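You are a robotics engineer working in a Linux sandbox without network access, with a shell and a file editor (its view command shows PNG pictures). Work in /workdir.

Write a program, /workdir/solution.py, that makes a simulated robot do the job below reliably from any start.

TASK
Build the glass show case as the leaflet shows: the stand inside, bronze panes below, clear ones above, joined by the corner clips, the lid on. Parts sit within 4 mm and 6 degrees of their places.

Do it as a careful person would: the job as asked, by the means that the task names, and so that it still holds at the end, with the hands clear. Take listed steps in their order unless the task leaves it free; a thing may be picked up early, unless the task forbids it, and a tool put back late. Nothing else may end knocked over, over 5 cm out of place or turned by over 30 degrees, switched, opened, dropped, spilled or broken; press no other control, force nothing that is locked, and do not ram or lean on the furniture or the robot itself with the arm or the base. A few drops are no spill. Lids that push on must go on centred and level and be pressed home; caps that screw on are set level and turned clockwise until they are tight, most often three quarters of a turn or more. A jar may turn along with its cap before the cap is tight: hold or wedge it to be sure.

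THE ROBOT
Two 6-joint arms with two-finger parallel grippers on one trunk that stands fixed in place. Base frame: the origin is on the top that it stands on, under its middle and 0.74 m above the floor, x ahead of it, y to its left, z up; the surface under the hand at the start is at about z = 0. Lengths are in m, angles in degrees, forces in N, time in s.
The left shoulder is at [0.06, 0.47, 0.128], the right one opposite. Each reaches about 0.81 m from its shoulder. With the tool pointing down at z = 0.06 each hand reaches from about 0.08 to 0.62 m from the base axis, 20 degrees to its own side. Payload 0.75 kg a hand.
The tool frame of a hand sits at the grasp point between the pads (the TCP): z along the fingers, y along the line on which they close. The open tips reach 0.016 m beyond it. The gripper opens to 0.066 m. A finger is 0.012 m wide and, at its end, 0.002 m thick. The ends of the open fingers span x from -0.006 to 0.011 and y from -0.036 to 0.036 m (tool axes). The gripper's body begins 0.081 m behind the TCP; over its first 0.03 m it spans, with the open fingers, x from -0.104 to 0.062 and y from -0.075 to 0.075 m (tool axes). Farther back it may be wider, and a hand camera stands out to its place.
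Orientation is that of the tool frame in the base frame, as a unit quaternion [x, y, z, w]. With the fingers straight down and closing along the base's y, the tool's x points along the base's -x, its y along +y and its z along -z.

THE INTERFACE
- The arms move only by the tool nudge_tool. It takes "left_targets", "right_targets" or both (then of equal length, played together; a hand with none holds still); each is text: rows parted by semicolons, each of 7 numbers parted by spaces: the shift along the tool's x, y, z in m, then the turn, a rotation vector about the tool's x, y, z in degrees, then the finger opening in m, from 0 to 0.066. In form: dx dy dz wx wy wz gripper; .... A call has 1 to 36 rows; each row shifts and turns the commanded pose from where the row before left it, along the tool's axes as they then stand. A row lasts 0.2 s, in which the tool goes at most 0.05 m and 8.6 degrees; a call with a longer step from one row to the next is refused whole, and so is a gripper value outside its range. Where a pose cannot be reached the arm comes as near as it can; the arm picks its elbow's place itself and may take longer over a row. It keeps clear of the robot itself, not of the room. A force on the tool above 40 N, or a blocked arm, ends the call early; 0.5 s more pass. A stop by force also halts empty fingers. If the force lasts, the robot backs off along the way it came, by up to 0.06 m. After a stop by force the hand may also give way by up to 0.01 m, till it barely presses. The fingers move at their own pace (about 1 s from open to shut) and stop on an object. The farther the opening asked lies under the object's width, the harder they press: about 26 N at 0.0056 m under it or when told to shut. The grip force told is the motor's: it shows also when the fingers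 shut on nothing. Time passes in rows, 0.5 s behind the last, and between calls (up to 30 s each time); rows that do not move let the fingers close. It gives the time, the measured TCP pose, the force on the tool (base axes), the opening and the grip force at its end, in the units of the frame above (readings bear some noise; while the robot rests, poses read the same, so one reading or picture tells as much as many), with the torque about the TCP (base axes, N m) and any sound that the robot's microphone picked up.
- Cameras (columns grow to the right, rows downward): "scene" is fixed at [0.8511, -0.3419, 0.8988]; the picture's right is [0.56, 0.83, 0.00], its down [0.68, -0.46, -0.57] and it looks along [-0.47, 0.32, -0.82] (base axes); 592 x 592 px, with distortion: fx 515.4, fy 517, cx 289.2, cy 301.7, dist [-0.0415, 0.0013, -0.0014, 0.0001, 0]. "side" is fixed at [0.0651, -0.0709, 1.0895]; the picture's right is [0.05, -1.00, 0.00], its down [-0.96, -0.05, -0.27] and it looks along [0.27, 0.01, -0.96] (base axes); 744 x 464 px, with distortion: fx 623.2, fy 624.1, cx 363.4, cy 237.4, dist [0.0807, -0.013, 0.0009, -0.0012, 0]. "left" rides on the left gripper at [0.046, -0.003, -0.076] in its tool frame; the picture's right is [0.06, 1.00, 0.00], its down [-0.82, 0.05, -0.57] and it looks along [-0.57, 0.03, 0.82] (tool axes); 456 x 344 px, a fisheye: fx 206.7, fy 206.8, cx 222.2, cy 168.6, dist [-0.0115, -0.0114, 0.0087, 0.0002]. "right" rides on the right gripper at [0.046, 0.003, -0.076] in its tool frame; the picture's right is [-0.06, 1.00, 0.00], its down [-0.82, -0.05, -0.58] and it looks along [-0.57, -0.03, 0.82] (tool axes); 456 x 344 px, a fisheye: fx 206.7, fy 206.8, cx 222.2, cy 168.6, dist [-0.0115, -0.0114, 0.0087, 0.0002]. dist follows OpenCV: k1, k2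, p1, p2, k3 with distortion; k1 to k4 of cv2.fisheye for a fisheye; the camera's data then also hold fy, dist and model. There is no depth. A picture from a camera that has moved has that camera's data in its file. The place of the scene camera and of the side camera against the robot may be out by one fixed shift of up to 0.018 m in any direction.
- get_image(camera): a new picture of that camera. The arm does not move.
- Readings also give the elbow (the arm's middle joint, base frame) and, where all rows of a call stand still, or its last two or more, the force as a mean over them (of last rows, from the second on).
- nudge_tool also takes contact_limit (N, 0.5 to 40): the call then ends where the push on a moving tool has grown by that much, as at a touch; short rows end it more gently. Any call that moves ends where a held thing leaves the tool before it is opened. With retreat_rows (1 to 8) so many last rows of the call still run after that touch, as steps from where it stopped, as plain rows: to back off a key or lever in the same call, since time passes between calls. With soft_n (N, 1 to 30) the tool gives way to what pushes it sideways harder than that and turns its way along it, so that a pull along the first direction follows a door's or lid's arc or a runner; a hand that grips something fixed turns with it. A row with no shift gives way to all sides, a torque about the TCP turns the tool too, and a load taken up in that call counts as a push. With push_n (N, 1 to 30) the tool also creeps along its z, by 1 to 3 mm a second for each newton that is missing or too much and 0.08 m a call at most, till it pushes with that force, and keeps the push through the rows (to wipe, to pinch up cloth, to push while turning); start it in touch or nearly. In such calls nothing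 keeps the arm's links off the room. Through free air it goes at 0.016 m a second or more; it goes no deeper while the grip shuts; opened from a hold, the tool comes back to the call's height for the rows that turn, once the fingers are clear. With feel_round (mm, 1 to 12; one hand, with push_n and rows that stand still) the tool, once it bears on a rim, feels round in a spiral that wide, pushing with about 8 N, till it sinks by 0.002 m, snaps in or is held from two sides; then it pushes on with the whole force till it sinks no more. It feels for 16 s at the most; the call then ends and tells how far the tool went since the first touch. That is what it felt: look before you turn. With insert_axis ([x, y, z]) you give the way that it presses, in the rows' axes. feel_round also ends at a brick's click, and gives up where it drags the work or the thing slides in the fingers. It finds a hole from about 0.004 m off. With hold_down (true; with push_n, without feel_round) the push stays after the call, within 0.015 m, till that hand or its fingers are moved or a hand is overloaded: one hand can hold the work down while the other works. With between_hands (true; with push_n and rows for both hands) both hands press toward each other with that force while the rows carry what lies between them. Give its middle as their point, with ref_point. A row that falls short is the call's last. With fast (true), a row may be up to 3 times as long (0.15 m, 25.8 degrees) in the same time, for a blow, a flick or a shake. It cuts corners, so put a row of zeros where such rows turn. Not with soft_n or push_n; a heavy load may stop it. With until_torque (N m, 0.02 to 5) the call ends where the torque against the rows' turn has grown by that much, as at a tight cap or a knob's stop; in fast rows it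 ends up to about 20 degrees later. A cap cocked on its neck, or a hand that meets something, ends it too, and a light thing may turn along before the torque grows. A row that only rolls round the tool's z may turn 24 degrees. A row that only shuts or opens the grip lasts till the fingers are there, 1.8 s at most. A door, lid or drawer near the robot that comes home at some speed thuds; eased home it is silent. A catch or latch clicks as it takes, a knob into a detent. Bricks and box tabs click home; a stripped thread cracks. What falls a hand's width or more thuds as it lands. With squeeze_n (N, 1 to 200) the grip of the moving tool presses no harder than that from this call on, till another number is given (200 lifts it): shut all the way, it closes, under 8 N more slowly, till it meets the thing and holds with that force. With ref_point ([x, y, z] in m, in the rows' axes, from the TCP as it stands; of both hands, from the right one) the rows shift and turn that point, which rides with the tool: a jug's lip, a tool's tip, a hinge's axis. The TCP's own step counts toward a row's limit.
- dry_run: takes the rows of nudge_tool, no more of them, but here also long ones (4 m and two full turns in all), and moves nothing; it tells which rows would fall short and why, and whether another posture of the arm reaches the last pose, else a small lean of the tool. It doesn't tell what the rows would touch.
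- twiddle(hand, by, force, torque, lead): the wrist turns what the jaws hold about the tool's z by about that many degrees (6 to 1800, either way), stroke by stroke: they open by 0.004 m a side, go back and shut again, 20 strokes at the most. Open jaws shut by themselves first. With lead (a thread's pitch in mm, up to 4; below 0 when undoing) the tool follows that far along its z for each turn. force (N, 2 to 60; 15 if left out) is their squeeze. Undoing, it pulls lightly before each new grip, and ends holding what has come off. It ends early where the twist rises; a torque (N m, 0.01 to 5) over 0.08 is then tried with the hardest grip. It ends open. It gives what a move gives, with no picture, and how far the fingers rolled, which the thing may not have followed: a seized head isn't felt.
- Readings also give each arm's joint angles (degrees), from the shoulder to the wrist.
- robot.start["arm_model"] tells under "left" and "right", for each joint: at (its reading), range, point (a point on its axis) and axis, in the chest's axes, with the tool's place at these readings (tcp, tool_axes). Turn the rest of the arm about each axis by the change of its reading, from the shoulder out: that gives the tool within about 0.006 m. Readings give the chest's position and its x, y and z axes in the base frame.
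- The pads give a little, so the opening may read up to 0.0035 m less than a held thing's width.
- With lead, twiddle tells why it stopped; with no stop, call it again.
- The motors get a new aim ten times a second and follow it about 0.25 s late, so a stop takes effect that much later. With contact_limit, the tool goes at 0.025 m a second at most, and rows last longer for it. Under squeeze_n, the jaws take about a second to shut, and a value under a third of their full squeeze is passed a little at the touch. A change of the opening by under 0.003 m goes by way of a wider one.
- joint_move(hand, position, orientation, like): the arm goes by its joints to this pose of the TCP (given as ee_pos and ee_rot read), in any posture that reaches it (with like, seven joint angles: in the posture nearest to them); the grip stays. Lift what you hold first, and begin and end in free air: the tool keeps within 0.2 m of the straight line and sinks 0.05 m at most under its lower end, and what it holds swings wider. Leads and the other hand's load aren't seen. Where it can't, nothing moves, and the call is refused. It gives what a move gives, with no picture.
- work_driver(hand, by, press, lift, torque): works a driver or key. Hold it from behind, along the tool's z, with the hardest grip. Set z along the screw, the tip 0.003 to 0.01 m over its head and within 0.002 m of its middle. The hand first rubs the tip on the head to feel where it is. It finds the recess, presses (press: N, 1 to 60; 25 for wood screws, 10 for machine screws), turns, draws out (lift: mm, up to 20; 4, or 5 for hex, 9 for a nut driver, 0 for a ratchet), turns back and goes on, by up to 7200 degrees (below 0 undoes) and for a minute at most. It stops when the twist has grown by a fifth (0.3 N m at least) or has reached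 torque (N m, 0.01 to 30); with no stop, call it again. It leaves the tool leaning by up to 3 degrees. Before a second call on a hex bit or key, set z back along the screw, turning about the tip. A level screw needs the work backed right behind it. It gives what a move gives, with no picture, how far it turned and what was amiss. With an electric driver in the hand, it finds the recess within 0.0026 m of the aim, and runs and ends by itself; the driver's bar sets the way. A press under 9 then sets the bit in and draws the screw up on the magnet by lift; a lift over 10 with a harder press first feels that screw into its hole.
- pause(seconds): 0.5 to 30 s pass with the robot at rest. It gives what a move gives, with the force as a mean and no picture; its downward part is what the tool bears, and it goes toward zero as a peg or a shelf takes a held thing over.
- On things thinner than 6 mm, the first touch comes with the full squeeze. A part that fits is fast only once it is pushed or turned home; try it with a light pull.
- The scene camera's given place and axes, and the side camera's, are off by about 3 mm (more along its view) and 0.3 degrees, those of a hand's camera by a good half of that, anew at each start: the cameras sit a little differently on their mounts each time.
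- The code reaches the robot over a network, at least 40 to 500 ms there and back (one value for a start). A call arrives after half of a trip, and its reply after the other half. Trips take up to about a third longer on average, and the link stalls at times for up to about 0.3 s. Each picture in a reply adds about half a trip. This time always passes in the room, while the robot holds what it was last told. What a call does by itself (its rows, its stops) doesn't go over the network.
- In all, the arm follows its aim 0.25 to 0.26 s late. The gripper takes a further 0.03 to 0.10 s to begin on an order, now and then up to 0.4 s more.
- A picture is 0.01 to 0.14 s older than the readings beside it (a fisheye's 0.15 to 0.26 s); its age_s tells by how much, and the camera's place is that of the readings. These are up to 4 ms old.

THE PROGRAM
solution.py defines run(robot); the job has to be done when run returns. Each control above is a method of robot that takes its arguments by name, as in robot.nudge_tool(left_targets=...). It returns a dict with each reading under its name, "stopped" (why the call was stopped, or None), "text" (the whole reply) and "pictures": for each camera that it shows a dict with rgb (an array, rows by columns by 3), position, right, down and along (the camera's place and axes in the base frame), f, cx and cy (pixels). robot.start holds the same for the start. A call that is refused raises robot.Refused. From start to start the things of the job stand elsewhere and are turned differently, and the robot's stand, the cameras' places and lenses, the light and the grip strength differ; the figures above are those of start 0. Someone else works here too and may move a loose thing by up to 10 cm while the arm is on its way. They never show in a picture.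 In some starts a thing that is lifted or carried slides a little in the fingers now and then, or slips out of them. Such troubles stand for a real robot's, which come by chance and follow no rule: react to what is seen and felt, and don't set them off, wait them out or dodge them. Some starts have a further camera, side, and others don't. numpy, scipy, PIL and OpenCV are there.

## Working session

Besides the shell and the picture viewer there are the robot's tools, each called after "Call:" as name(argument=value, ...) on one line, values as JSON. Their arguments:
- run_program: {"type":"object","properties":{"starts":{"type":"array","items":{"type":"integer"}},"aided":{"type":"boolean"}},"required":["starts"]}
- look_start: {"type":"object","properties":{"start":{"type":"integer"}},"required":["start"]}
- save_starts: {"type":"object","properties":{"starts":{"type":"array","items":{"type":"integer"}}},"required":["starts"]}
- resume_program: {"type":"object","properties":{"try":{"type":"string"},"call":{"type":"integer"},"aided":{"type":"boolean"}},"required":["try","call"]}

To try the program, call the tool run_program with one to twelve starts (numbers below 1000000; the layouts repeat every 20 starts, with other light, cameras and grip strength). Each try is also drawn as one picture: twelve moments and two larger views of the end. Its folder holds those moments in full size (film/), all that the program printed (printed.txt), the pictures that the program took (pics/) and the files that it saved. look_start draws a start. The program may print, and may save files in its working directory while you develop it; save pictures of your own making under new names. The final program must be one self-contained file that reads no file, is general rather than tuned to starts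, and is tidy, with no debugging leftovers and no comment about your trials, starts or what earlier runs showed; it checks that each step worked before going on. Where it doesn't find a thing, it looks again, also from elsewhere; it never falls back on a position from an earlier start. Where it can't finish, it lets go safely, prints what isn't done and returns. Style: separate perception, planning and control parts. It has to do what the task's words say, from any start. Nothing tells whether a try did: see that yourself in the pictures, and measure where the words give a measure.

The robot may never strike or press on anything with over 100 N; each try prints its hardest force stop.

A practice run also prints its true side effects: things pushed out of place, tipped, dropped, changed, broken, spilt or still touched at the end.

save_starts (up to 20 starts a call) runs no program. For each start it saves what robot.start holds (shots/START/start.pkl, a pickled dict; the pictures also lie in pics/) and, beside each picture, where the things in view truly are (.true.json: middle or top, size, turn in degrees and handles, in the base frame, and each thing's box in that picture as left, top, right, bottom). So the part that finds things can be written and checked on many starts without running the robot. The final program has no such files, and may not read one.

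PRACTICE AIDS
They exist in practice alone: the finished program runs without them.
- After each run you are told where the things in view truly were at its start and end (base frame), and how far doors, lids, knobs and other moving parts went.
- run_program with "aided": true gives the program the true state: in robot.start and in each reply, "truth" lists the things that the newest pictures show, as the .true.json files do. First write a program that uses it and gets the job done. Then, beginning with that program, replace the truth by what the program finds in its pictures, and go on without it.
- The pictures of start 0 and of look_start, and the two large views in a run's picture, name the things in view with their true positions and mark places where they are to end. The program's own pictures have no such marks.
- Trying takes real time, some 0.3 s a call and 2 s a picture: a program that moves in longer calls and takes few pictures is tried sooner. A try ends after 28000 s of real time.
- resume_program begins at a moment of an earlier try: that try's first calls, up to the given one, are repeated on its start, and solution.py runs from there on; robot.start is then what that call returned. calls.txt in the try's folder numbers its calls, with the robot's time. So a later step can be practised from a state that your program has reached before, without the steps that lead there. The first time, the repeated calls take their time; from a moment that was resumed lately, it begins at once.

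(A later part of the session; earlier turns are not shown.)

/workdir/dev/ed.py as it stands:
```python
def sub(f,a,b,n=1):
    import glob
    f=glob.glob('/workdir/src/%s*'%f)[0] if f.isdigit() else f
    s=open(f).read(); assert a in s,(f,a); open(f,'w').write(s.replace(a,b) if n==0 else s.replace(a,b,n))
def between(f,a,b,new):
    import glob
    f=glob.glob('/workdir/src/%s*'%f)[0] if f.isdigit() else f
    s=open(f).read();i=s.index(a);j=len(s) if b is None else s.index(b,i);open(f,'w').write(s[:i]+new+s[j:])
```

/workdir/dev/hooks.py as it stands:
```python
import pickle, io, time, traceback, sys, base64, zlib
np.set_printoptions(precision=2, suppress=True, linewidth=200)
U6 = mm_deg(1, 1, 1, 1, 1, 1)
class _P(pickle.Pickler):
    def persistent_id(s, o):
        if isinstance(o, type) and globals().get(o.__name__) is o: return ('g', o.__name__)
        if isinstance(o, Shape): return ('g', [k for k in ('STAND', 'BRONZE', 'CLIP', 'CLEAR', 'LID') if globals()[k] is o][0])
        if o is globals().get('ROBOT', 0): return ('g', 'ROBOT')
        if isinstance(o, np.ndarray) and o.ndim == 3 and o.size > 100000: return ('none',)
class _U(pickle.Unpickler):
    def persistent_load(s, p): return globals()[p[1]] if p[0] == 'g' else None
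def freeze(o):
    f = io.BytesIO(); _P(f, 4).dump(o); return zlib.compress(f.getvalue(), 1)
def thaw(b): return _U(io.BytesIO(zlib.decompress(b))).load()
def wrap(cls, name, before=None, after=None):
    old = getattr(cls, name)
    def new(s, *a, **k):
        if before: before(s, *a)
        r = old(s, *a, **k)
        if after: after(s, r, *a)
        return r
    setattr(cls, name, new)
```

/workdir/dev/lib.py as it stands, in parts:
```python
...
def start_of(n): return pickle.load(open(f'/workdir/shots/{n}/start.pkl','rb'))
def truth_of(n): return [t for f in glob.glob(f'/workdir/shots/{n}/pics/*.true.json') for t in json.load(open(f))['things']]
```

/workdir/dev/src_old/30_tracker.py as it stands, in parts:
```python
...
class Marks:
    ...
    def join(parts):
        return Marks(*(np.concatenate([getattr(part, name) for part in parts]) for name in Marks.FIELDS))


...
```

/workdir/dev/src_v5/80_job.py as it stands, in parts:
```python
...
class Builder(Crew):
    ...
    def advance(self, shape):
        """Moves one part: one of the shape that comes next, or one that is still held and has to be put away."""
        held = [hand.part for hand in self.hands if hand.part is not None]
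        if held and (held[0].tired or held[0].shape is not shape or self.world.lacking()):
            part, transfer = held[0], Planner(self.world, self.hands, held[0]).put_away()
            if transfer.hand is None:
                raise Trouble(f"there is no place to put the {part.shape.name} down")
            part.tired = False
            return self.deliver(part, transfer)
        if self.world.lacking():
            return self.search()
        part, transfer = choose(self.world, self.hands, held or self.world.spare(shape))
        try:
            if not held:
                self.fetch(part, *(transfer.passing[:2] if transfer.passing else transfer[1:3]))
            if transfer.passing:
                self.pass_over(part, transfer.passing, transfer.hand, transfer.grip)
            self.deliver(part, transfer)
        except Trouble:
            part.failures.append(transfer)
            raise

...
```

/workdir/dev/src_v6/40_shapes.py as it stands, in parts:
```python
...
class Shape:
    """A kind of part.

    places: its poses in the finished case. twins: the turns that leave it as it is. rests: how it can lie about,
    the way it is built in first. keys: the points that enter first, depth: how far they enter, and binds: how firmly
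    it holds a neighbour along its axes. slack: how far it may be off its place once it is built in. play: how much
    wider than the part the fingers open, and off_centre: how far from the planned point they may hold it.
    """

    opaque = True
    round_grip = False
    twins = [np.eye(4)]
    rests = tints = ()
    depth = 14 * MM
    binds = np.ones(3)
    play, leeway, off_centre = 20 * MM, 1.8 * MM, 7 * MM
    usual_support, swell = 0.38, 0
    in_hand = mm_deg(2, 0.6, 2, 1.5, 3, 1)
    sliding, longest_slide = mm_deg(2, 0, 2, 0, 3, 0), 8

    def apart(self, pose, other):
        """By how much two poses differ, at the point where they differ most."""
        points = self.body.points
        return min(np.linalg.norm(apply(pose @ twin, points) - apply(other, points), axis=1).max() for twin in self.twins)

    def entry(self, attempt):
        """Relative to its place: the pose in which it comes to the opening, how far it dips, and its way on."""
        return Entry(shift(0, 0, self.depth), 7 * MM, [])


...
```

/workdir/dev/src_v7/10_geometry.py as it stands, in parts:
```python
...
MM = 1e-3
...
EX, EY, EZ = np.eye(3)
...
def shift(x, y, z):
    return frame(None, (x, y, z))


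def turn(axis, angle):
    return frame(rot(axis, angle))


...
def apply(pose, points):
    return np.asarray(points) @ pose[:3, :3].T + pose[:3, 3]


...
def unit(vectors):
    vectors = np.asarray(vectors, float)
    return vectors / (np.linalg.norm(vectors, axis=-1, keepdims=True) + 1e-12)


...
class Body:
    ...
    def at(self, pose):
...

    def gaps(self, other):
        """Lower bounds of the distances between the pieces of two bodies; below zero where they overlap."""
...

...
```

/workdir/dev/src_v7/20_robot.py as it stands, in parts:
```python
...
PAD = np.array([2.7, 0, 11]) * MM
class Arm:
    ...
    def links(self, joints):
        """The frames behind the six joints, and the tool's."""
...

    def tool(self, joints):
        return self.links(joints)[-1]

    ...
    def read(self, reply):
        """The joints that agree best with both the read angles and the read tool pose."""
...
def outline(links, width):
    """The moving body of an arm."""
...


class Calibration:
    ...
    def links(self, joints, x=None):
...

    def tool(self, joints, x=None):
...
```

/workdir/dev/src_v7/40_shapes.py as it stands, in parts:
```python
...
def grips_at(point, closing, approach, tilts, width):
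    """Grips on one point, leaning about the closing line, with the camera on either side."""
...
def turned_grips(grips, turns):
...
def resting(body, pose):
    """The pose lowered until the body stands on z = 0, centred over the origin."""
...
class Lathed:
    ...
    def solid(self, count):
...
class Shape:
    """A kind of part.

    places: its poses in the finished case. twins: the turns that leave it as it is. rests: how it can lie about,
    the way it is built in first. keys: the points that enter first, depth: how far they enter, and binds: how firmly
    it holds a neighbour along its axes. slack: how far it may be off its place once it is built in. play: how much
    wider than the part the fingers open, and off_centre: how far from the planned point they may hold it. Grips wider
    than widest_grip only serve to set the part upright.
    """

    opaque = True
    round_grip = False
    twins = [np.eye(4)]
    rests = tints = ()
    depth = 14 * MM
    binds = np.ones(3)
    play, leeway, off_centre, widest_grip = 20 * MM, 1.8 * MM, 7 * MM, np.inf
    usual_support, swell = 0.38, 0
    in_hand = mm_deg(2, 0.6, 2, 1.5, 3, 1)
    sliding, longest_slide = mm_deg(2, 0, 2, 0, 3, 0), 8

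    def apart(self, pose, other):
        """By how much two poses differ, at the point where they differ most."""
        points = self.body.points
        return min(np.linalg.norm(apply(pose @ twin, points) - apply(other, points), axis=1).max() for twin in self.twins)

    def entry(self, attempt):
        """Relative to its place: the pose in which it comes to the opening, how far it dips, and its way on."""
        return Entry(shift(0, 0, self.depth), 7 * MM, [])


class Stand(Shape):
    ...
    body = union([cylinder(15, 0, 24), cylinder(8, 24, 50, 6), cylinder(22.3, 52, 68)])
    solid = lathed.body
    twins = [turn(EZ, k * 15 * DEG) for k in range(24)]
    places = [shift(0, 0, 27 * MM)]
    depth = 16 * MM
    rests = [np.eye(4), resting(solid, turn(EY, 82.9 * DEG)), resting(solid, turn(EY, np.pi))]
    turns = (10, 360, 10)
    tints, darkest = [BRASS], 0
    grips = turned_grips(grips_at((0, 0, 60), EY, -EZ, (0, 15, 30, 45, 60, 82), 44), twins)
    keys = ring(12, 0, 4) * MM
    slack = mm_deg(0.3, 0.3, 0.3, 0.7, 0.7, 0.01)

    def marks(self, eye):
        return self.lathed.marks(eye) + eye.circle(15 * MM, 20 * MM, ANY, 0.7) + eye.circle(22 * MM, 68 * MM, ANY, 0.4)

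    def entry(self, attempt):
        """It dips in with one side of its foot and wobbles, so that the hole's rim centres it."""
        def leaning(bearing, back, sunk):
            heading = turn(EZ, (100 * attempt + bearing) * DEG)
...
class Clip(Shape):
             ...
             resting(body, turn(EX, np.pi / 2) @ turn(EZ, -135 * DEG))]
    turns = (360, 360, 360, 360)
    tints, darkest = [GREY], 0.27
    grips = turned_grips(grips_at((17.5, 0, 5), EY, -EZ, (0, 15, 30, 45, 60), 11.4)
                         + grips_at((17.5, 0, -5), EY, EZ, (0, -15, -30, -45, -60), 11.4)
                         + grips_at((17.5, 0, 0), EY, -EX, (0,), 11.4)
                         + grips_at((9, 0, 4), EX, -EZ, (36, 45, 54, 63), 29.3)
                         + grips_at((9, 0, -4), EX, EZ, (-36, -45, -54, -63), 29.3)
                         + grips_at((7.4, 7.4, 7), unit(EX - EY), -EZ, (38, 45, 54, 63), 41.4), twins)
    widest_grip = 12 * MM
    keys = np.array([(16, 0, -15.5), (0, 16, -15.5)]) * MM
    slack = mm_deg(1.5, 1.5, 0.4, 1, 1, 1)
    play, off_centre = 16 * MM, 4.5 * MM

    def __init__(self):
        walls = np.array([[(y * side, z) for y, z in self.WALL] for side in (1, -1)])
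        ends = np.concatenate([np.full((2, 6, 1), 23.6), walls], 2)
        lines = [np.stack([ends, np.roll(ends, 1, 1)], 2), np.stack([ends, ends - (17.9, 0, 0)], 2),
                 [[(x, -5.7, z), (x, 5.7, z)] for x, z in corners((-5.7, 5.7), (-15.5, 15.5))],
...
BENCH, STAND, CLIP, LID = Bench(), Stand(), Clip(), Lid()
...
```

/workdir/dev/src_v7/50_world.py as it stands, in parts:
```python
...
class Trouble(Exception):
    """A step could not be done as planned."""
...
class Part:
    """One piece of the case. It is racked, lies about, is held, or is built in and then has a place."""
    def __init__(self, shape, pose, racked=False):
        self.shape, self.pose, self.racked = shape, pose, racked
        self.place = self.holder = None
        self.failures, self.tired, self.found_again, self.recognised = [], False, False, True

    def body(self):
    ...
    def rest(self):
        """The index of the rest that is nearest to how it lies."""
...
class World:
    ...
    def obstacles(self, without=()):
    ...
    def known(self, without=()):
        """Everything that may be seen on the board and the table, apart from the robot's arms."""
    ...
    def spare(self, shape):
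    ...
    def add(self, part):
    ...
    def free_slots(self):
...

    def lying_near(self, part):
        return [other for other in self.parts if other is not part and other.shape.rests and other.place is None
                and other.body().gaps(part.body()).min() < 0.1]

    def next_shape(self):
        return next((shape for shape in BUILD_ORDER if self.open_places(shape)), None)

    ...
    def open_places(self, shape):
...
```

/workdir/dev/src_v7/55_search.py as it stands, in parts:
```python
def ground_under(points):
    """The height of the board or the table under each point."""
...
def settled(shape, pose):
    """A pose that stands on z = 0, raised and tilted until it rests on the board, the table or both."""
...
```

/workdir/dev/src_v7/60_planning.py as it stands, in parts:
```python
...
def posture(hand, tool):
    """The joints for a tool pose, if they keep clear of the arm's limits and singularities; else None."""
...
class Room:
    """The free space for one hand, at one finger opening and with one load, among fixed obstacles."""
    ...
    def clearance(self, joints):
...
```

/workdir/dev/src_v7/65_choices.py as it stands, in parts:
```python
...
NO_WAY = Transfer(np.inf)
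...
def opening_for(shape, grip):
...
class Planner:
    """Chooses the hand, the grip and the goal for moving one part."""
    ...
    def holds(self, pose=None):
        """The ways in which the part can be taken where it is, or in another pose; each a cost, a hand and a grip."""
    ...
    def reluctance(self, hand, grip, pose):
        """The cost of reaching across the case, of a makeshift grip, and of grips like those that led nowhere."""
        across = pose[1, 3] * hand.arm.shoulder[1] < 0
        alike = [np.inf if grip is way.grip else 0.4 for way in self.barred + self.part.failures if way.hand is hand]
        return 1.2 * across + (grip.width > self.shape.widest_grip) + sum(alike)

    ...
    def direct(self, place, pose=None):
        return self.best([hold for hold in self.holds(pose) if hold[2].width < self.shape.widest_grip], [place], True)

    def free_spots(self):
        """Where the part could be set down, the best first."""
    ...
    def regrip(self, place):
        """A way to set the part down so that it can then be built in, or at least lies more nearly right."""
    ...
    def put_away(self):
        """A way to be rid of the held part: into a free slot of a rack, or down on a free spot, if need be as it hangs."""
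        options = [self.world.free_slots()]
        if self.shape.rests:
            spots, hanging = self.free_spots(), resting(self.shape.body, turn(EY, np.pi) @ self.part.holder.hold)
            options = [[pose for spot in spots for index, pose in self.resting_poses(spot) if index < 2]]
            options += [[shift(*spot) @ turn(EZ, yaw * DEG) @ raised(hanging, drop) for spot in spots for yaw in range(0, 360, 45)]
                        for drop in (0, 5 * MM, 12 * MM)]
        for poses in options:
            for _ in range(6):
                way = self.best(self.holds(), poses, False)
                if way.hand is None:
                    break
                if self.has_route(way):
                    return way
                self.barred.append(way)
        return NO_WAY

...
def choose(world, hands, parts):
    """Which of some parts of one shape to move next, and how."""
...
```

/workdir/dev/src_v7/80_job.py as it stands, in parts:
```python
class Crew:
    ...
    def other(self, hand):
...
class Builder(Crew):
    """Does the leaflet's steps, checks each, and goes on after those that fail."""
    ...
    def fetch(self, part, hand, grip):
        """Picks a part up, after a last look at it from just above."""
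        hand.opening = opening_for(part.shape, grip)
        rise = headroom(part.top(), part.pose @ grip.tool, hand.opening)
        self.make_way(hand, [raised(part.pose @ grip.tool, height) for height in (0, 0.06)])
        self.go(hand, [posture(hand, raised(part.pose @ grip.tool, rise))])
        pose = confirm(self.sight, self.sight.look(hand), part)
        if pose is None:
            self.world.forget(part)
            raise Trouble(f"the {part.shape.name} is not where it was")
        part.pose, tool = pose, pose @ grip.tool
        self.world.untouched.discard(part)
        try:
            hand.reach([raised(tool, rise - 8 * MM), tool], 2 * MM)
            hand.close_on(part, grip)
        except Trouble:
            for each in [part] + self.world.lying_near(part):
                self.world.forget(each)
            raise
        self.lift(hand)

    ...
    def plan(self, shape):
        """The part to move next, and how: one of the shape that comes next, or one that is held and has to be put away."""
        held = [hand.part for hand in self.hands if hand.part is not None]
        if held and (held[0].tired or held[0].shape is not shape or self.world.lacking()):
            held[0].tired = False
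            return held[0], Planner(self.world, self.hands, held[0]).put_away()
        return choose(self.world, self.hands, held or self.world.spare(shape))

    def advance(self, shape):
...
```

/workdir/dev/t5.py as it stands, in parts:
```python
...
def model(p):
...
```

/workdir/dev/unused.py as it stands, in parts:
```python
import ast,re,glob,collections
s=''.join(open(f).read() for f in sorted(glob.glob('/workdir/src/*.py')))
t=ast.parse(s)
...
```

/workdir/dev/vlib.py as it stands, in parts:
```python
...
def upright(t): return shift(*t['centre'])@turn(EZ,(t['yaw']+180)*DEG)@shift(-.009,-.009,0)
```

View /workdir/v/a.png

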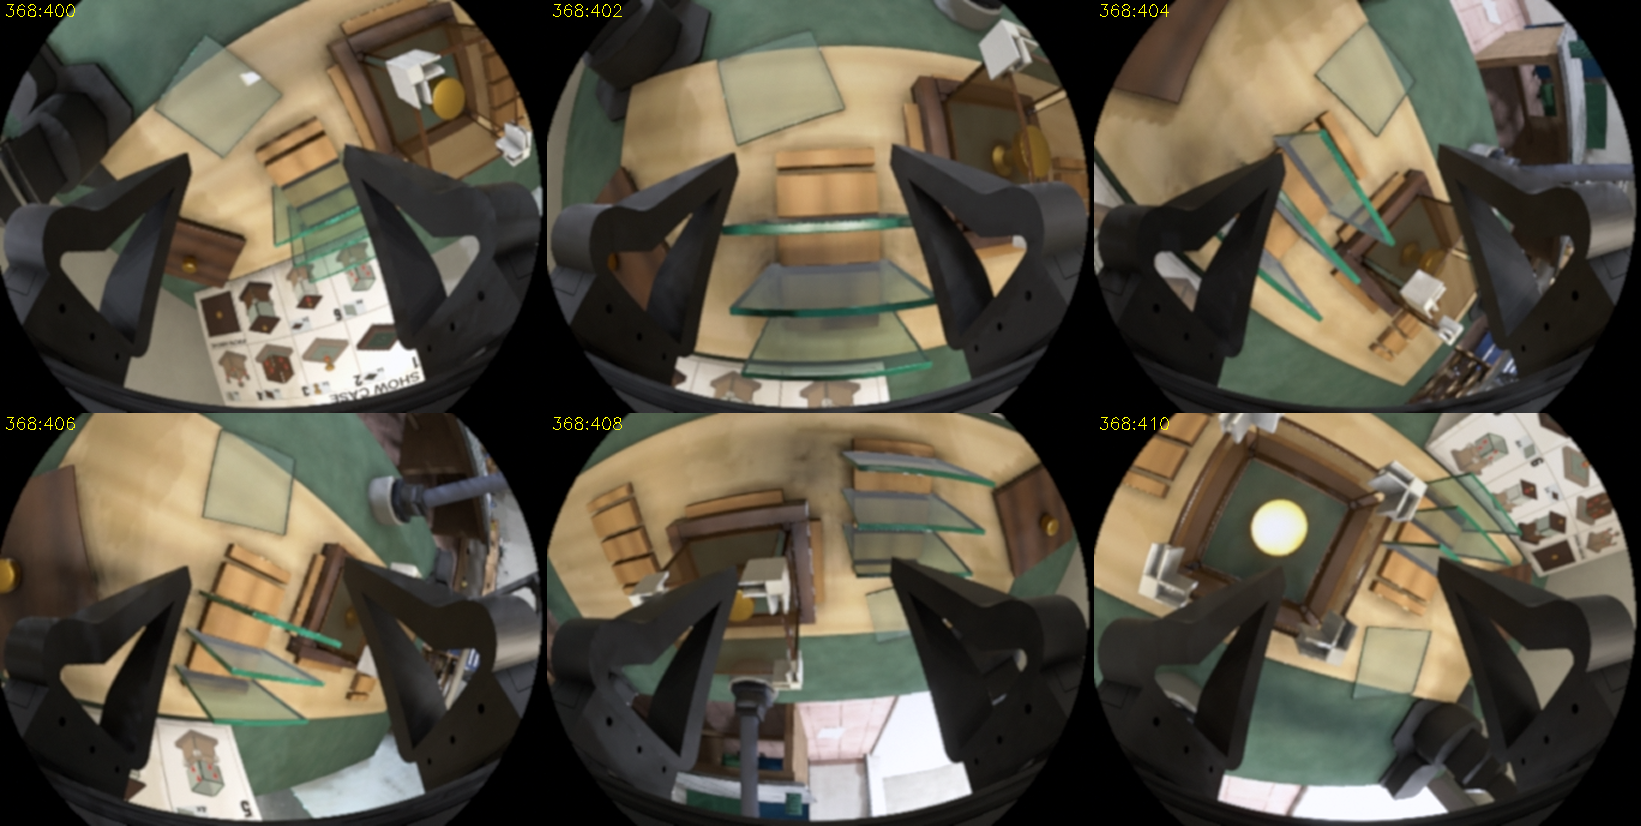

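```bash
cd /workdir; cat dev/plan.py; cat > /tmp/lay.py <<'E'
exec(open('dev/lib.py').read())
for n in range(20):
    try: T=truth_of(n)
    except Exception as e: print(n,e); continue
    pl=np.array([t for t in T if t['name']=='case plinth'][0]['centre'])*(1,1,0); seen=set(); o=[]
    for t in T:
        if t['name'] in('display stand','corner clip','case lid'):
            k=(t['name'].split()[1],*((np.array(t['centre'])-pl)/MM).round().astype(int).tolist(),t['tilt'])
            if k not in seen: seen.add(k); o.append(k)
    print(n,' '.join('%s(%d,%d,%d/%d)'%(k[0][0],*k[1:]) for k in sorted(o)))
E
python3 /tmp/lay.py
```

```text
exec(open('dev/lib.py').read());exec(open('dev/truthparts.py').read())
class R: pass
ROBOT=None
Trouble.__init__=Exception.__init__
for n in map(int,sys.argv[1:]):
    if n>=20:
        B=thaw(open(f'dev/w{n}.bin','rb').read())
        for p in B.world.parts: p.holder=None;p.failures=[]
    else:
        r=R();r.start=start_of(n);B=Builder(r);T=truth_of(n);pl=[t for t in T if t['name']=='case plinth'][0]['centre']
        base=shift(-pl[0],-pl[1],0);B.world.base=base
        for h in B.hands: h.model.rough_base=base
        B.world.parts+=parts_from(T,base);B.world.unexplored=[]
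    for shape in BUILD_ORDER[:int(os.environ.get("N",5))]:
        while B.world.open_places(shape):
            t0=time.time()
            try: p,t=choose(B.world,B.hands,B.world.spare(shape))
            except Trouble as e: print(n,'NONE',shape.name);break
            tool=t.goal@t.grip.tool;h,g=(t.passing.giver,t.passing.grip) if t.passing else (t.hand,t.grip);pick=p.pose@g.tool
            a=h.model.solve(pick);b=t.hand.model.solve(tool)
            if t.passing or t.cost>3 or os.environ.get('ALL') or not t.final or (p.shape.rests and p.rest()):
              print(n,shape.name,t.hand.side,(p.pose[:2,3]/MM).round(),'rest',p.rest() if shape.rests else '-','->',(t.goal[:3,3]/MM).round(),t.final,'cost %.1f'%t.cost,'leans %.0f %.0f'%tuple(np.degrees(np.arccos([-pick[2,2],-tool[2,2]]))),(a/DEG).round()[2:],(b/DEG).round()[2:],'%.1fs'%(time.time()-t0),
                ('PASS',t.passing.pose[:3,3],t.passing.pose[:2,0],t.passing.grip.tool[:3,3],t.grip.tool[:3,3]) if t.passing else '')
            p.pose=t.goal;p.racked=False
            if t.final: p.place=t.goal
0 c(2,288,31/0) c(42,368,31/0) c(84,308,31/0) c(120,382,31/0) l(59,-406,37/0) s(241,351,19/83)
1 c(-73,387,31/0) c(-26,301,31/0) c(80,295,31/0) c(84,456,14/90) l(52,-373,37/0) s(127,460,19/83)
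2 c(-15,303,31/0) c(4,406,31/0) c(88,444,8/90) c(98,357,31/0) l(20,-379,37/0) s(194,326,49/0)
3 c(-86,349,31/0) c(-22,355,31/0) c(57,354,31/0) c(80,295,31/0) l(33,-346,37/0) s(163,362,49/0)
4 c(-26,298,31/0) c(63,449,16/0) c(81,389,31/0) c(85,285,31/0) l(35,-423,36/9) s(188,315,49/0)
5 c(-82,279,31/0) c(-63,346,31/0) c(24,422,31/0) c(71,316,31/0) l(22,-363,37/0) s(158,383,49/0)
6 c(-42,402,31/0) c(-38,343,31/0) c(28,419,31/0) c(29,331,31/0) l(30,-414,37/0) s(125,455,19/83)
7 c(-42,222,31/0) c(-7,354,31/0) c(80,295,31/0) c(93,337,31/0) l(58,-390,37/0) s(177,213,49/0)
8 c(-32,373,31/0) c(11,304,31/0) c(39,462,8/90) c(90,340,31/0) l(87,-417,37/0) s(190,289,49/0)
9 c(-59,319,31/0) c(-13,446,16/0) c(48,440,16/0) c(61,314,31/0) l(43,-435,34/10) s(132,304,49/0)
10 c(-49,457,14/90) c(-12,343,31/0) c(69,319,31/0) c(120,453,16/0) l(55,-376,37/0) s(149,369,49/0)
11 c(-60,357,31/0) c(-49,241,31/0) c(42,354,31/0) c(62,278,31/0) l(58,-395,37/0) s(188,297,49/0)
12 c(-14,300,31/0) c(10,399,31/0) c(59,414,31/0) c(80,295,31/0) l(77,-412,37/0) s(230,374,34/0)
13 c(-58,410,31/0) c(-29,359,31/0) c(33,452,16/0) c(101,393,31/0) l(44,-346,37/0) s(132,295,49/0)
14 c(-12,321,31/0) c(50,372,31/0) c(91,422,31/0) c(103,293,31/0) l(42,-393,37/0) s(160,398,49/0)
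15 c(-49,397,31/0) c(11,319,31/0) c(91,284,31/0) c(107,345,31/0) l(63,-411,37/0) s(194,319,49/0)
16 c(-34,278,31/0) c(-23,385,31/0) c(72,399,31/0) c(110,275,31/0) l(112,-396,37/0) s(181,346,49/0)
17 c(18,406,31/0) c(22,293,31/0) c(80,295,31/0) c(105,452,16/0) l(87,-434,35/8) s(173,310,49/0)
18 c(-10,290,31/0) c(36,379,31/0) c(95,322,31/0) c(101,268,31/0) l(102,-382,37/0) s(233,334,34/0)
19 c(-41,380,31/0) c(37,275,31/0) c(59,458,16/0) c(80,295,31/0) l(37,-414,37/0) s(215,398,34/0)
```

```bash
cd /workdir; cat > dev/monte.py <<'E'
# usage: monte.py a b : random layouts, planning only
exec(open('dev/lib.py').read())
class R: pass
ROBOT=None
Trouble.__init__=Exception.__init__
def layout(seed):
    g=np.random.default_rng(seed);r=R();n=[0,5,3,3,3][seed%5];r.start=start_of(n)
    B=thaw(BLANK[n]) if n in BLANK else None
    if B is None:
        B=Builder(r);pl=[t for t in truth_of(n) if t['name']=='case plinth'][0]['centre'];base=shift(-pl[0],-pl[1],0);B.world.base=base
        for h in B.hands: h.model.rough_base=base;h.robot=None
        B.sight.robot=None;B.world.unexplored=[];BLANK[n]=freeze(B)
    for shape,mean,sd in [(LID,(55,-395),(35,35)),(STAND,(172,345),(45,62))]+[(CLIP,(30,350),(62,62))]*4:
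        while True:
            x,y=g.normal(mean,sd)*MM;on=ground_under(np.array([x,y,0]))>0
            k=0 if shape is LID or g.random()<(.93 if on else .5) else g.choice([1,1,1,1,1,2] if shape is STAND else [1,2,3])
            pose=settled(shape,shift(x,y,0)@turn(EZ,g.uniform(0,7))@shape.rests[k])
            tilt=np.degrees(np.arccos(min(1,pose[2,:3]@shape.rests[k][2,:3])))
            if tilt<(12 if shape is LID else 1) and shape.solid.at(pose).gaps(B.world.known()).min()>3*MM: break
        B.world.parts.append(Part(shape,pose))
    return B
BLANK={}
def desc(p): return '%s (%d,%d,%d) rest %d'%(p.shape.name,*p.pose[:3,3]/MM,p.rest())
def simulate(seed):
    B=layout(seed);t0=time.time();steps=[]
    while (shape:=B.world.next_shape()) is not None and len(steps)<16:
        if not shape.rests:
            p=B.world.spare(shape)[0];p.pose=p.place=B.world.open_places(shape)[0];p.racked=False;continue
        p,t=B.plan(shape)
        if t.hand is None:
            steps.append('DEAD '+desc(p)+' near '+str([desc(o)+' gap %d'%(o.body().gaps(p.body()).min()/MM) for o in B.world.lying_near(p) if o.body().gaps(p.body()).min()<.03])+' left %d'%len(B.world.spare(shape)));break
        steps.append(p.shape.name[0]+('' if t.final else '~')+('%.0f'%t.cost if t.cost>5 else ''))
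        p.pose=t.goal
        if t.final: p.place=max((t.goal@w for w in p.shape.twins),key=lambda q:round(q[2,2],1));p.pose=p.place
    print(seed,'%.0fs'%(time.time()-t0),*steps,flush=True)
if __name__=='__main__':
    for seed in (range(int(sys.argv[1]),int(sys.argv[2])) if len(sys.argv)==3 else map(int,sys.argv[2:])): simulate(seed)
E
(timeout 560 python3 dev/monte.py 0 60 > /tmp/m0.txt 2>&1 &); timeout 560 python3 dev/monte.py 100 160 > /tmp/m1.txt 2>&1; cat /tmp/m0.txt /tmp/m1.txt | wc -l;  cat /tmp/m0.txt /tmp/m1.txt | grep -v "s s c c c c l$" | cut -c1-200
```

```text
60
0 18s s c c c c~ c l
2 1s DEAD stand (62,456,68) rest 2 near [] left 1
4 18s s c c c c~ c l
5 13s s c c c c~ c l
9 16s s c c c c~ c l
12 54s s c c c c~ c l
13 6s s c c DEAD clip (-82,454,20) rest 3 near [] left 2
14 34s s c c c c~ c l
17 9s s c c c~ c DEAD clip (65,461,20) rest 3 near [] left 1
18 14s s c c c c~ c l
21 41s s c c c c~ c l
22 2s DEAD stand (112,448,14) rest 1 near [] left 1
24 2s DEAD stand (228,416,14) rest 1 near [] left 1
26 1s DEAD stand (242,427,68) rest 2 near [] left 1
100 15s s c c c c~ c l
101 23s s c c c c~ c l
103 15s s c c c c~ c l
108 15s s c c c c~ c l
109 15s s c c c c~ c l
113 57s s c c c~ c c~ c l
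114 20s s c c c c~ c l
116 27s s c c c c~ c l
118 45s s c c c c~ c l
119 7s s c c c DEAD clip (-56,445,20) rest 3 near [] left 1
121 1s DEAD stand (154,421,14) rest 1 near [] left 1
123 20s s c c c~ c c l
127 16s s c c c c~ c l
```

```bash
cd /workdir; cat > /tmp/why.py <<'E'
src=open('dev/monte.py').read().split("if __name__")[0];exec(src)
for seed in map(int,sys.argv[1:]):
    B=layout(seed)
    for shape in (STAND,CLIP):
        for p in B.world.spare(shape):
            if p.rest()==0: continue
            others=[q for q in B.world.parts if q is not p and q.shape.rests]
            P=Planner(B.world,B.hands,p);H=P.holds()
            far=p.pose[:3,2] if shape is STAND else p.pose[:3,:3].round(1).tolist()
            res=collections.Counter();best=-1
            for g in shape.grips:
                h=B.hands[0];tool=p.pose@g.tool
                if not(tool[2,2]<-.3 and abs(tool[2,1])<.2): res['dir']+=1;continue
                j=posture(h,tool)
                if j is None: res['reach']+=1;continue
                c=Room(h,P.obstacles,opening_for(shape,g)).clearance(j);best=max(best,c);res['room' if c<.002 else 'ok']+=1
            print(seed,desc(p),np.round(far,2),'holds',len(H),dict(res),'best clear %.1f'%(best/MM))
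            if H:
                pl=B.world.open_places(shape)[0]
                print('   direct %.1f regrip %.1f'%(P.direct(pl).cost,P.regrip(pl).cost),[('%.1f'%c,'lean %.0f'%np.degrees(np.arccos(-(p.pose@g.tool)[2,2])),'own %.0f'%np.degrees(np.arccos(-g.tool[2,2])),round(g.width/MM)) for c,h,g in H[:6]])
E
python3 /tmp/why.py 2 13 17 22 24 26 119 121
```

```text
2 stand (62,456,68) rest 2 [ 0.  0. -1.] holds 0 {'dir': 288} best clear -1000.0
13 stand (268,315,14) rest 1 [-0.42  0.9   0.12] holds 7 {'dir': 278, 'room': 3, 'ok': 7} best clear 13.7
   direct 0.7 regrip 0.8 [('0.1', 'lean 1', 'own 82', 44), ('0.1', 'lean 1', 'own 82', 44), ('0.2', 'lean 23', 'own 60', 44), ('0.2', 'lean 23', 'own 60', 44), ('0.4', 'lean 38', 'own 45', 44), ('0.6', 'lean 38', 'own 45', 44)]
13 clip (-82,454,20) rest 3 [[-0.6  0.6  0.5]
 [-0.4  0.4 -0.8]
 [-0.7 -0.7  0. ]] holds 0 {'dir': 76, 'reach': 12, 'room': 4} best clear -10.7
13 clip (60,478,23) rest 2 [[-0.5  0.   0.9]
 [-0.9 -0.  -0.5]
 [ 0.  -1.   0. ]] holds 6 {'dir': 76, 'reach': 8, 'room': 2, 'ok': 6} best clear 16.3
   direct inf regrip 2.3 [('1.2', 'lean 27', 'own 63', 29), ('1.5', 'lean 36', 'own 54', 29), ('1.9', 'lean 27', 'own 117', 29), ('1.9', 'lean 27', 'own 117', 29), ('2.2', 'lean 36', 'own 126', 29), ('2.5', 'lean 36', 'own 126', 29)]
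17 clip (-111,407,35) rest 3 [[-0.7  0.7  0.3]
 [-0.2  0.2 -1. ]
 [-0.7 -0.7  0. ]] holds 2 {'dir': 76, 'reach': 12, 'room': 2, 'ok': 2} best clear 3.2
   direct inf regrip 3.1 [('2.7', 'lean 27', 'own 63', 41), ('3.0', 'lean 36', 'own 54', 41)]
17 clip (65,461,20) rest 3 [[ 0.1 -0.1 -1. ]
 [ 0.7 -0.7  0.1]
 [-0.7 -0.7  0. ]] holds 0 {'dir': 76, 'reach': 12, 'room': 4} best clear 1.3
22 stand (112,448,14) rest 1 [ 0.9  -0.41  0.12] holds 0 {'dir': 278, 'reach': 6, 'room': 4} best clear 1.8
22 clip (50,384,38) rest 2 [[ 0.3  0.   0.9]
 [-0.9  0.   0.3]
 [ 0.  -1.   0. ]] holds 10 {'dir': 76, 'room': 5, 'ok': 11} best clear 16.6
   direct inf regrip 1.9 [('1.2', 'lean 27', 'own 117', 29), ('1.2', 'lean 27', 'own 63', 29), ('1.2', 'lean 27', 'own 117', 29), ('1.3', 'lean 27', 'own 63', 29), ('1.3', 'lean 36', 'own 126', 29), ('1.4', 'lean 36', 'own 126', 29)]
24 stand (228,416,14) rest 1 [-0.47 -0.87  0.12] holds 0 {'dir': 278, 'room': 10} best clear 1.8
26 stand (242,427,68) rest 2 [ 0.  0. -1.] holds 0 {'dir': 288} best clear -1000.0
119 clip (-56,445,20) rest 3 [[-0.7  0.7  0.3]
 [-0.2  0.2 -0.9]
 [-0.7 -0.7  0. ]] holds 0 {'dir': 76, 'reach': 10, 'room': 6} best clear -4.8
121 stand (154,421,14) rest 1 [-0.9   0.42  0.12] holds 0 {'dir': 278, 'reach': 4, 'room': 6} best clear 1.7
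```

```bash
cd /workdir; python3 - <<'E'
exec(open('dev/ed.py').read())
sub('40','''wider than the part the fingers open, and off_centre: how far from the planned point they may hold it. Grips wider
    than widest_grip only serve to set the part upright.
''','''wider than the part the fingers open, and off_centre: how far from the planned point they may hold it.
''')
sub('40','play, leeway, off_centre, widest_grip = 20 * MM, 1.8 * MM, 7 * MM, np.inf','play, leeway, off_centre = 20 * MM, 1.8 * MM, 7 * MM')
sub('40','''    def entry(self, attempt):
        """Relative to its place''','''    def makeshift(self, grip):
        """Whether a grip only serves to set the part down elsewhere or another way up."""
        return grip.width != self.grips[0].width

    def entry(self, attempt):
        """Relative to its place''')
sub('40','''    grips = turned_grips(grips_at((0, 0, 60), EY, -EZ, (0, 15, 30, 45, 60, 82), 44), twins)
''','''    grips = turned_grips(grips_at((0, 0, 60), EY, -EZ, (0, 15, 30, 45, 60, 82), 44)
                         + grips_at((0, 0, 57), EY, -EZ, (135,), 44) + grips_at((0, 0, 38), EY, -EZ, (64, 83), 16), twins)
''')
sub('40','''(38, 45, 54, 63), 41.4), twins)
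    widest_grip = 12 * MM
''','''(38, 45, 54, 63), 41.4)
                         + grips_at((0.5, 0.5, 0), EZ, unit(EX + EY), (0, 22, 45), 31), twins)
''')
sub('65','(grip.width > self.shape.widest_grip)','self.shape.makeshift(grip)')
sub('65','if hold[2].width < self.shape.widest_grip]','if not self.shape.makeshift(hold[2])]')
sub('65','''        """A way to be rid of the held part: into a free slot of a rack, or down on a free spot, if need be as it hangs."""
        options = [self.world.free_slots()]
        if self.shape.rests:
            spots, hanging = self.free_spots(), resting(self.shape.body, turn(EY, np.pi) @ self.part.holder.hold)
''','''        """A way to be rid of the part: into a free slot of a rack, or onto a free spot, if need be as it lies or hangs."""
        options, holder = [self.world.free_slots()], self.part.holder
        if self.shape.rests:
            spots, hanging = self.free_spots(), resting(self.shape.body, turn(EY, np.pi) @ holder.hold if holder else self.part.pose)
''')
s=open('src/65_choices.py').read()
s+='''

def make_room(world, hands, part):
    """For a loose part that cannot be moved as it should: which near part, or else itself, to shift to a free spot, and how."""
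    for each in world.lying_near(part, 0.04) + [part]:
        way = NO_WAY if each.shifted else Planner(world, hands, each).put_away()
        if way.hand is not None:
            each.shifted = True
            return each, way
    return part, NO_WAY


'''
open('src/65_choices.py','w').write(s)
sub('50','''        self.failures, self.tired, self.found_again, self.recognised = [], False, False, True
''','''        self.failures, self.recognised = [], True
        self.tired = self.shifted = self.found_again = False
''')
between('50','    def lying_near(','    def next_shape','''    def lying_near(self, part, distance):
        """The other loose parts within some distance of one, the nearest first."""
        gaps = {other: other.body().gaps(part.body()).min() for other in self.parts if other.shape.rests and other.place is None}
        return [other for other in sorted(gaps, key=gaps.get) if other is not part and gaps[other] < distance]

''')
sub('80','self.world.lying_near(part)','self.world.lying_near(part, 0.1)')
sub('80','''        return choose(self.world, self.hands, held or self.world.spare(shape))
''','''        part, transfer = choose(self.world, self.hands, held or self.world.spare(shape))
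        stuck = transfer.hand is None and shape.rests and not held
        return make_room(self.world, self.hands, part) if stuck else (part, transfer)
''')
sub('80','''one of the shape that comes next, or one that is held and has to be put away."""''','''one of the shape that comes next, or one that has to be put away first."""''')
import glob
for f in sorted(glob.glob('src/*.py'))[:-1]:
    s=open(f).read().rstrip('\n').lstrip('\n')+'\n\n\n'; open(f,'w').write(s)
for f in sorted(glob.glob('src/*.py')): print(f,repr(open(f).read()[:30]))
sub('dev/monte.py','B.world.lying_near(p)','B.world.lying_near(p,.03)')
E
python3 dev/unused.py; (timeout 500 python3 dev/monte.py l 2 13 17 22 > /tmp/m0.txt 2>&1 &) ; timeout 500 python3 dev/monte.py l 24 26 119 121; sleep 20; cat /tmp/m0.txt
```

```text
src/10_geometry.py '"""Builds the glass show case:'
src/20_robot.py '# ============================'
src/30_tracker.py '# ============================'
src/40_shapes.py '# ============================'
src/50_world.py '# ============================'
src/55_search.py 'def ground_under(points):\n    '
src/60_planning.py '# ============================'
src/65_choices.py 'def awkwardness(joints):\n    "'
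src/70_control.py '# ============================'
src/80_job.py 'class Crew:\n    """Takes the t'
unused []
entry ['attempt']
entry ['attempt']
max line 141 over130 6 lines 2383
triple blanks []
24 3s DEAD stand (228,416,14) rest 1 near [] left 1
26 8s s~ DEAD stand (79,540,68) rest 2 near [] left 1
119 7s s c c c DEAD clip (-56,445,20) rest 3 near [] left 1
121 2s DEAD stand (154,421,14) rest 1 near [] left 1
2 22s s~ DEAD stand (159,540,68) rest 2 near [] left 1
```

```bash
cd /workdir; cat /tmp/m0.txt; python3 /tmp/why.py 2 24 119 121
```

```text
2 22s s~ DEAD stand (159,540,68) rest 2 near [] left 1
2 stand (62,456,68) rest 2 [ 0.  0. -1.] holds 7 {'dir': 384, 'room': 32, 'reach': 8, 'ok': 8} best clear 3.4
   direct inf regrip inf [('1.8', 'lean 45', 'own 135', 44), ('1.8', 'lean 45', 'own 135', 44), ('1.8', 'lean 45', 'own 135', 44), ('1.9', 'lean 45', 'own 135', 44), ('1.9', 'lean 45', 'own 135', 44), ('2.0', 'lean 45', 'own 135', 44)]
24 stand (228,416,14) rest 1 [-0.47 -0.87  0.12] holds 0 {'dir': 416, 'room': 16} best clear 1.8
119 clip (-56,445,20) rest 3 [[-0.7  0.7  0.3]
 [-0.2  0.2 -0.9]
 [-0.7 -0.7  0. ]] holds 0 {'dir': 76, 'reach': 12, 'room': 16} best clear 0.2
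121 stand (154,421,14) rest 1 [-0.9   0.42  0.12] holds 0 {'dir': 416, 'reach': 6, 'room': 10} best clear 1.7
```

```bash
cd /workdir; cat > /tmp/why2.py <<'E'
src=open('dev/monte.py').read().split("if __name__")[0];exec(src)
for seed in map(int,sys.argv[1:]):
    B=layout(seed)
    for shape in (STAND,CLIP):
        for p in B.world.spare(shape):
            P=Planner(B.world,B.hands,p)
            if p.rest()==0 or P.holds(): continue
            for g in shape.grips:
                h=B.hands[0];tool=p.pose@g.tool
                if not(tool[2,2]<-.3 and abs(tool[2,1])<.2): continue
                j=posture(h,tool)
                if j is None: continue
                G=outline(h.model.links(j),opening_for(shape,g)).gaps(P.obstacles)-Room.ALLOWANCE[:,None];a,b=np.unravel_index(G.argmin(),G.shape)
                pts=np.split(P.obstacles.points,P.obstacles.first_points[1:])[b]
                print(seed,desc(p),round(g.width/MM),'lean %.0f'%np.degrees(np.arccos(-tool[2,2])),'pad',(apply(tool,PAD)/MM).round(),'gap %.1f'%(G.min()/MM),'piece',a,'obst',(pts.min(0)/MM).round(),(pts.max(0)/MM).round())
E
python3 /tmp/why2.py 24 119 121; cat /tmp/m0.txt
```

```text
24 stand (228,416,14) rest 1 44 lean 68 pad [200. 364.  22.] gap -48.3 piece 10 obst [ 87. 121.  15.] [ 91. 230. 124.]
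24 stand (228,416,14) rest 1 44 lean 68 pad [200. 364.  22.] gap -56.6 piece 5 obst [-135. -420.    0.] [195. 420.  15.]
24 stand (228,416,14) rest 1 44 lean 53 pad [200. 364.  22.] gap -32.0 piece 7 obst [129. 121.  15.] [133. 230. 124.]
24 stand (228,416,14) rest 1 44 lean 53 pad [200. 364.  22.] gap -37.4 piece 7 obst [129. 121.  15.] [133. 230. 124.]
24 stand (228,416,14) rest 1 44 lean 38 pad [200. 364.  22.] gap -0.3 piece 0 obst [-135. -420.    0.] [195. 420.  15.]
24 stand (228,416,14) rest 1 44 lean 38 pad [200. 364.  22.] gap -32.2 piece 5 obst [129. 121.  15.] [133. 230. 124.]
24 stand (228,416,14) rest 1 44 lean 23 pad [200. 364.  22.] gap 0.2 piece 0 obst [-135. -420.    0.] [195. 420.  15.]
24 stand (228,416,14) rest 1 44 lean 23 pad [200. 364.  22.] gap -14.2 piece 5 obst [129. 121.  15.] [133. 230. 124.]
24 stand (228,416,14) rest 1 44 lean 1 pad [200. 364.  22.] gap 1.7 piece 0 obst [-135. -420.    0.] [195. 420.  15.]
24 stand (228,416,14) rest 1 44 lean 1 pad [200. 364.  22.] gap 1.8 piece 2 obst [-135. -420.    0.] [195. 420.  15.]
24 stand (228,416,14) rest 1 44 lean 52 pad [201. 366.  22.] gap -13.8 piece 5 obst [ -900. -1200.   -50.] [ 900. 1200.    0.]
24 stand (228,416,14) rest 1 44 lean 52 pad [201. 366.  22.] gap -0.6 piece 2 obst [-135. -420.    0.] [195. 420.  15.]
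24 stand (228,416,14) rest 1 16 lean 19 pad [210. 383.  20.] gap -2.3 piece 0 obst [-135. -420.    0.] [195. 420.  15.]
24 stand (228,416,14) rest 1 16 lean 19 pad [210. 383.  20.] gap -2.1 piece 2 obst [-135. -420.    0.] [195. 420.  15.]
24 stand (228,416,14) rest 1 16 lean 0 pad [210. 383.  20.] gap -0.9 piece 0 obst [-135. -420.    0.] [195. 420.  15.]
24 stand (228,416,14) rest 1 16 lean 0 pad [210. 383.  20.] gap -0.9 piece 2 obst [-135. -420.    0.] [195. 420.  15.]
119 clip (-56,445,20) rest 3 41 lean 52 pad [-54. 439.  10.] gap -40.2 piece 5 obst [-135. -420.    0.] [195. 420.  15.]
119 clip (-56,445,20) rest 3 41 lean 45 pad [-54. 439.  10.] gap -23.4 piece 5 obst [-135. -420.    0.] [195. 420.  15.]
119 clip (-56,445,20) rest 3 41 lean 36 pad [-54. 439.  10.] gap -16.7 piece 6 obst [-20. 338.  15.] [ -6. 368.  46.]
119 clip (-56,445,20) rest 3 41 lean 36 pad [-54. 439.  10.] gap -9.8 piece 5 obst [-20. 338.  15.] [ -6. 368.  46.]
119 clip (-56,445,20) rest 3 41 lean 27 pad [-54. 439.  10.] gap -4.8 piece 0 obst [-135. -420.    0.] [195. 420.  15.]
119 clip (-56,445,20) rest 3 41 lean 27 pad [-54. 439.  10.] gap -6.9 piece 2 obst [-76. 380.  15.] [-61. 411.  46.]
119 clip (-56,445,20) rest 3 31 lean 0 pad [-57. 446.  20.] gap -10.1 piece 0 obst [-74. 395.  15.] [-43. 411.  46.]
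119 clip (-56,445,20) rest 3 31 lean 0 pad [-57. 446.  20.] gap -10.1 piece 2 obst [-74. 395.  15.] [-43. 411.  46.]
119 clip (-56,445,20) rest 3 31 lean 22 pad [-57. 446.  20.] gap -13.1 piece 0 obst [-74. 395.  15.] [-43. 411.  46.]
119 clip (-56,445,20) rest 3 31 lean 22 pad [-57. 446.  20.] gap -13.1 piece 2 obst [-74. 395.  15.] [-43. 411.  46.]
119 clip (-56,445,20) rest 3 31 lean 0 pad [-57. 446.  20.] gap -10.1 piece 2 obst [-74. 395.  15.] [-43. 411.  46.]
119 clip (-56,445,20) rest 3 31 lean 0 pad [-57. 446.  20.] gap -10.1 piece 0 obst [-74. 395.  15.] [-43. 411.  46.]
119 clip (-56,445,20) rest 3 31 lean 22 pad [-57. 446.  20.] gap -5.6 piece 2 obst [-74. 395.  15.] [-43. 411.  46.]
119 clip (-56,445,20) rest 3 31 lean 22 pad [-57. 446.  20.] gap -5.6 piece 0 obst [-74. 395.  15.] [-43. 411.  46.]
119 clip (-56,445,20) rest 3 31 lean 45 pad [-57. 446.  20.] gap 0.2 piece 2 obst [-135. -420.    0.] [195. 420.  15.]
119 clip (-56,445,20) rest 3 31 lean 45 pad [-57. 446.  20.] gap 0.2 piece 0 obst [-135. -420.    0.] [195. 420.  15.]
121 stand (154,421,14) rest 1 44 lean 68 pad [101. 447.  22.] gap -49.3 piece 5 obst [ -900. -1200.   -50.] [ 900. 1200.    0.]
121 stand (154,421,14) rest 1 44 lean 53 pad [101. 447.  22.] gap -0.2 piece 2 obst [-135. -420.    0.] [195. 420.  15.]
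121 stand (154,421,14) rest 1 44 lean 53 pad [101. 447.  22.] gap -15.3 piece 5 obst [ -900. -1200.   -50.] [ 900. 1200.    0.]
121 stand (154,421,14) rest 1 44 lean 23 pad [101. 447.  22.] gap 0.2 piece 2 obst [-135. -420.    0.] [195. 420.  15.]
121 stand (154,421,14) rest 1 44 lean 23 pad [101. 447.  22.] gap 0.4 piece 0 obst [-135. -420.    0.] [195. 420.  15.]
121 stand (154,421,14) rest 1 44 lean 1 pad [101. 447.  22.] gap 1.7 piece 2 obst [-135. -420.    0.] [195. 420.  15.]
121 stand (154,421,14) rest 1 44 lean 52 pad [103. 445.  22.] gap -13.8 piece 5 obst [ -900. -1200.   -50.] [ 900. 1200.    0.]
121 stand (154,421,14) rest 1 16 lean 19 pad [120. 438.  20.] gap -1.5 piece 2 obst [-135. -420.    0.] [195. 420.  15.]
121 stand (154,421,14) rest 1 16 lean 19 pad [120. 438.  20.] gap -1.5 piece 0 obst [-135. -420.    0.] [195. 420.  15.]
121 stand (154,421,14) rest 1 16 lean 0 pad [120. 438.  20.] gap -0.9 piece 2 obst [-135. -420.    0.] [195. 420.  15.]
2 22s s~ DEAD stand (159,540,68) rest 2 near [] left 1
```

```bash
cd /workdir; sleep 30; cat /tmp/m0.txt; V=1 timeout 300 python3 dev/monte.py l 17 2 
```

```text
2 22s s~ DEAD stand (159,540,68) rest 2 near [] left 1
13 44s s c c c~ c~ c c~ c l
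17 28s s c c c~ c c~ c~ c l
22 2s DEAD stand (112,448,14) rest 1 near [] left 1
stand (135,290,15) rest 0 0.09418080435002789 True (44, array([ 0.,  0., 27.])) 3s
clip (47,337,30) rest 0 0.19220292726985538 True (11, array([-61.,  61., 138.])) 2s
clip (0,361,30) rest 0 0.3146002837558154 True (11, array([ 61.,  61., 138.])) 1s
clip (-111,407,35) rest 3 3.12866281763423 False (41, array([ 47., 319.,  30.])) 3s
clip (47,318,30) rest 0 0.5882709167171721 True (11, array([-61., -61., 138.])) 1s
clip (65,461,20) rest 3 0.7215732380473275 False (31, array([ 20., 320.,  36.])) 3s
clip (19,320,35) rest 3 3.2621349797714556 False (41, array([ 57., 332.,  30.])) 7s
clip (56,332,30) rest 0 0.7217430788542716 True (11, array([ 61., -61., 138.])) 14s
lid (93,-383,15) rest 0 0.13942683128019864 True (24, array([  0.,   0., 240.])) 3s
17 36s s c c c~ c c~ c~ c l
stand (62,456,68) rest 2 3.434070041545457 False (44, array([160., 540.,  68.])) 22s
stand (159,540,68) rest 2 inf None None 2s
2 24s s~ DEAD stand (159,540,68) rest 2 near [] left 1
```

```bash
cd /workdir; python3 - <<'E'
exec(open('dev/ed.py').read())
sub('40','grips_at((0, 0, 57), EY, -EZ, (135,), 44)','grips_at((0, 0, 57), EY, -EZ, (128, 140), 44)')
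E
(V=1 timeout 300 python3 dev/monte.py l 26 26 > /tmp/m0.txt &) ; V=1 timeout 300 python3 dev/monte.py l 2 119; cat /tmp/m0.txt
```

```text
stand (62,456,68) rest 2 2.9336205123934906 False (44, array([103., 510.,  15.])) 6s
stand (102,509,14) rest 1 0.8984336943963156 True (44, array([ 0.,  0., 27.])) 2s
clip (-42,406,30) rest 0 0.19220292726985538 True (11, array([-61.,  61., 138.])) 2s
clip (50,303,30) rest 0 0.3146002837558166 True (11, array([ 61.,  61., 138.])) 2s
clip (69,362,30) rest 0 0.5882709167171714 True (11, array([-61., -61., 138.])) 2s
clip (-86,248,30) rest 0 0.7217430788542717 True (11, array([ 61., -61., 138.])) 1s
lid (61,-413,15) rest 0 0.13942683128019862 True (24, array([  0.,   0., 240.])) 2s
2 16s s~ s c c c c l
stand (168,293,15) rest 0 0.09417295392609815 True (44, array([ 0.,  0., 27.])) 2s
clip (65,384,30) rest 0 0.19220292726985438 True (11, array([-61.,  61., 138.])) 2s
clip (-67,404,30) rest 0 0.3207812942510083 True (11, array([ 61.,  61., 138.])) 1s
clip (-11,344,30) rest 0 0.5882709167171719 True (11, array([-61., -61., 138.])) 1s
clip (-56,445,20) rest 3 inf None None 2s
119 7s s c c c DEAD clip (-56,445,20) rest 3 near [] left 1
stand (211,348,0) rest 0 0.1123952232972448 True (44, array([ 0.,  0., 27.])) 3s
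clip (54,295,30) rest 0 0.2437160582536845 True (11, array([-61.,  61., 138.])) 2s
clip (151,346,30) rest 0 0.4437732455270966 True (11, array([ 61.,  61., 138.])) 1s
clip (-58,215,30) rest 0 0.5882709167171681 True (11, array([-61., -61., 138.])) 1s
clip (-39,342,30) rest 0 1.843568132866092 True (11, array([ 61., -61., 138.])) 1s
lid (52,-405,15) rest 0 0.2888331431208606 True (24, array([  0.,   0., 240.])) 2s
26 9s s c c c c l
stand (211,348,0) rest 0 0.1123952232972448 True (44, array([ 0.,  0., 27.])) 2s
clip (54,295,30) rest 0 0.2437160582536845 True (11, array([-61.,  61., 138.])) 2s
clip (151,346,30) rest 0 0.4437732455270966 True (11, array([ 61.,  61., 138.])) 1s
clip (-58,215,30) rest 0 0.5882709167171681 True (11, array([-61., -61., 138.])) 1s
clip (-39,342,30) rest 0 1.843568132866092 True (11, array([ 61., -61., 138.])) 1s
lid (52,-405,15) rest 0 0.2888331431208606 True (24, array([  0.,   0., 240.])) 2s
26 8s s c c c c l
```

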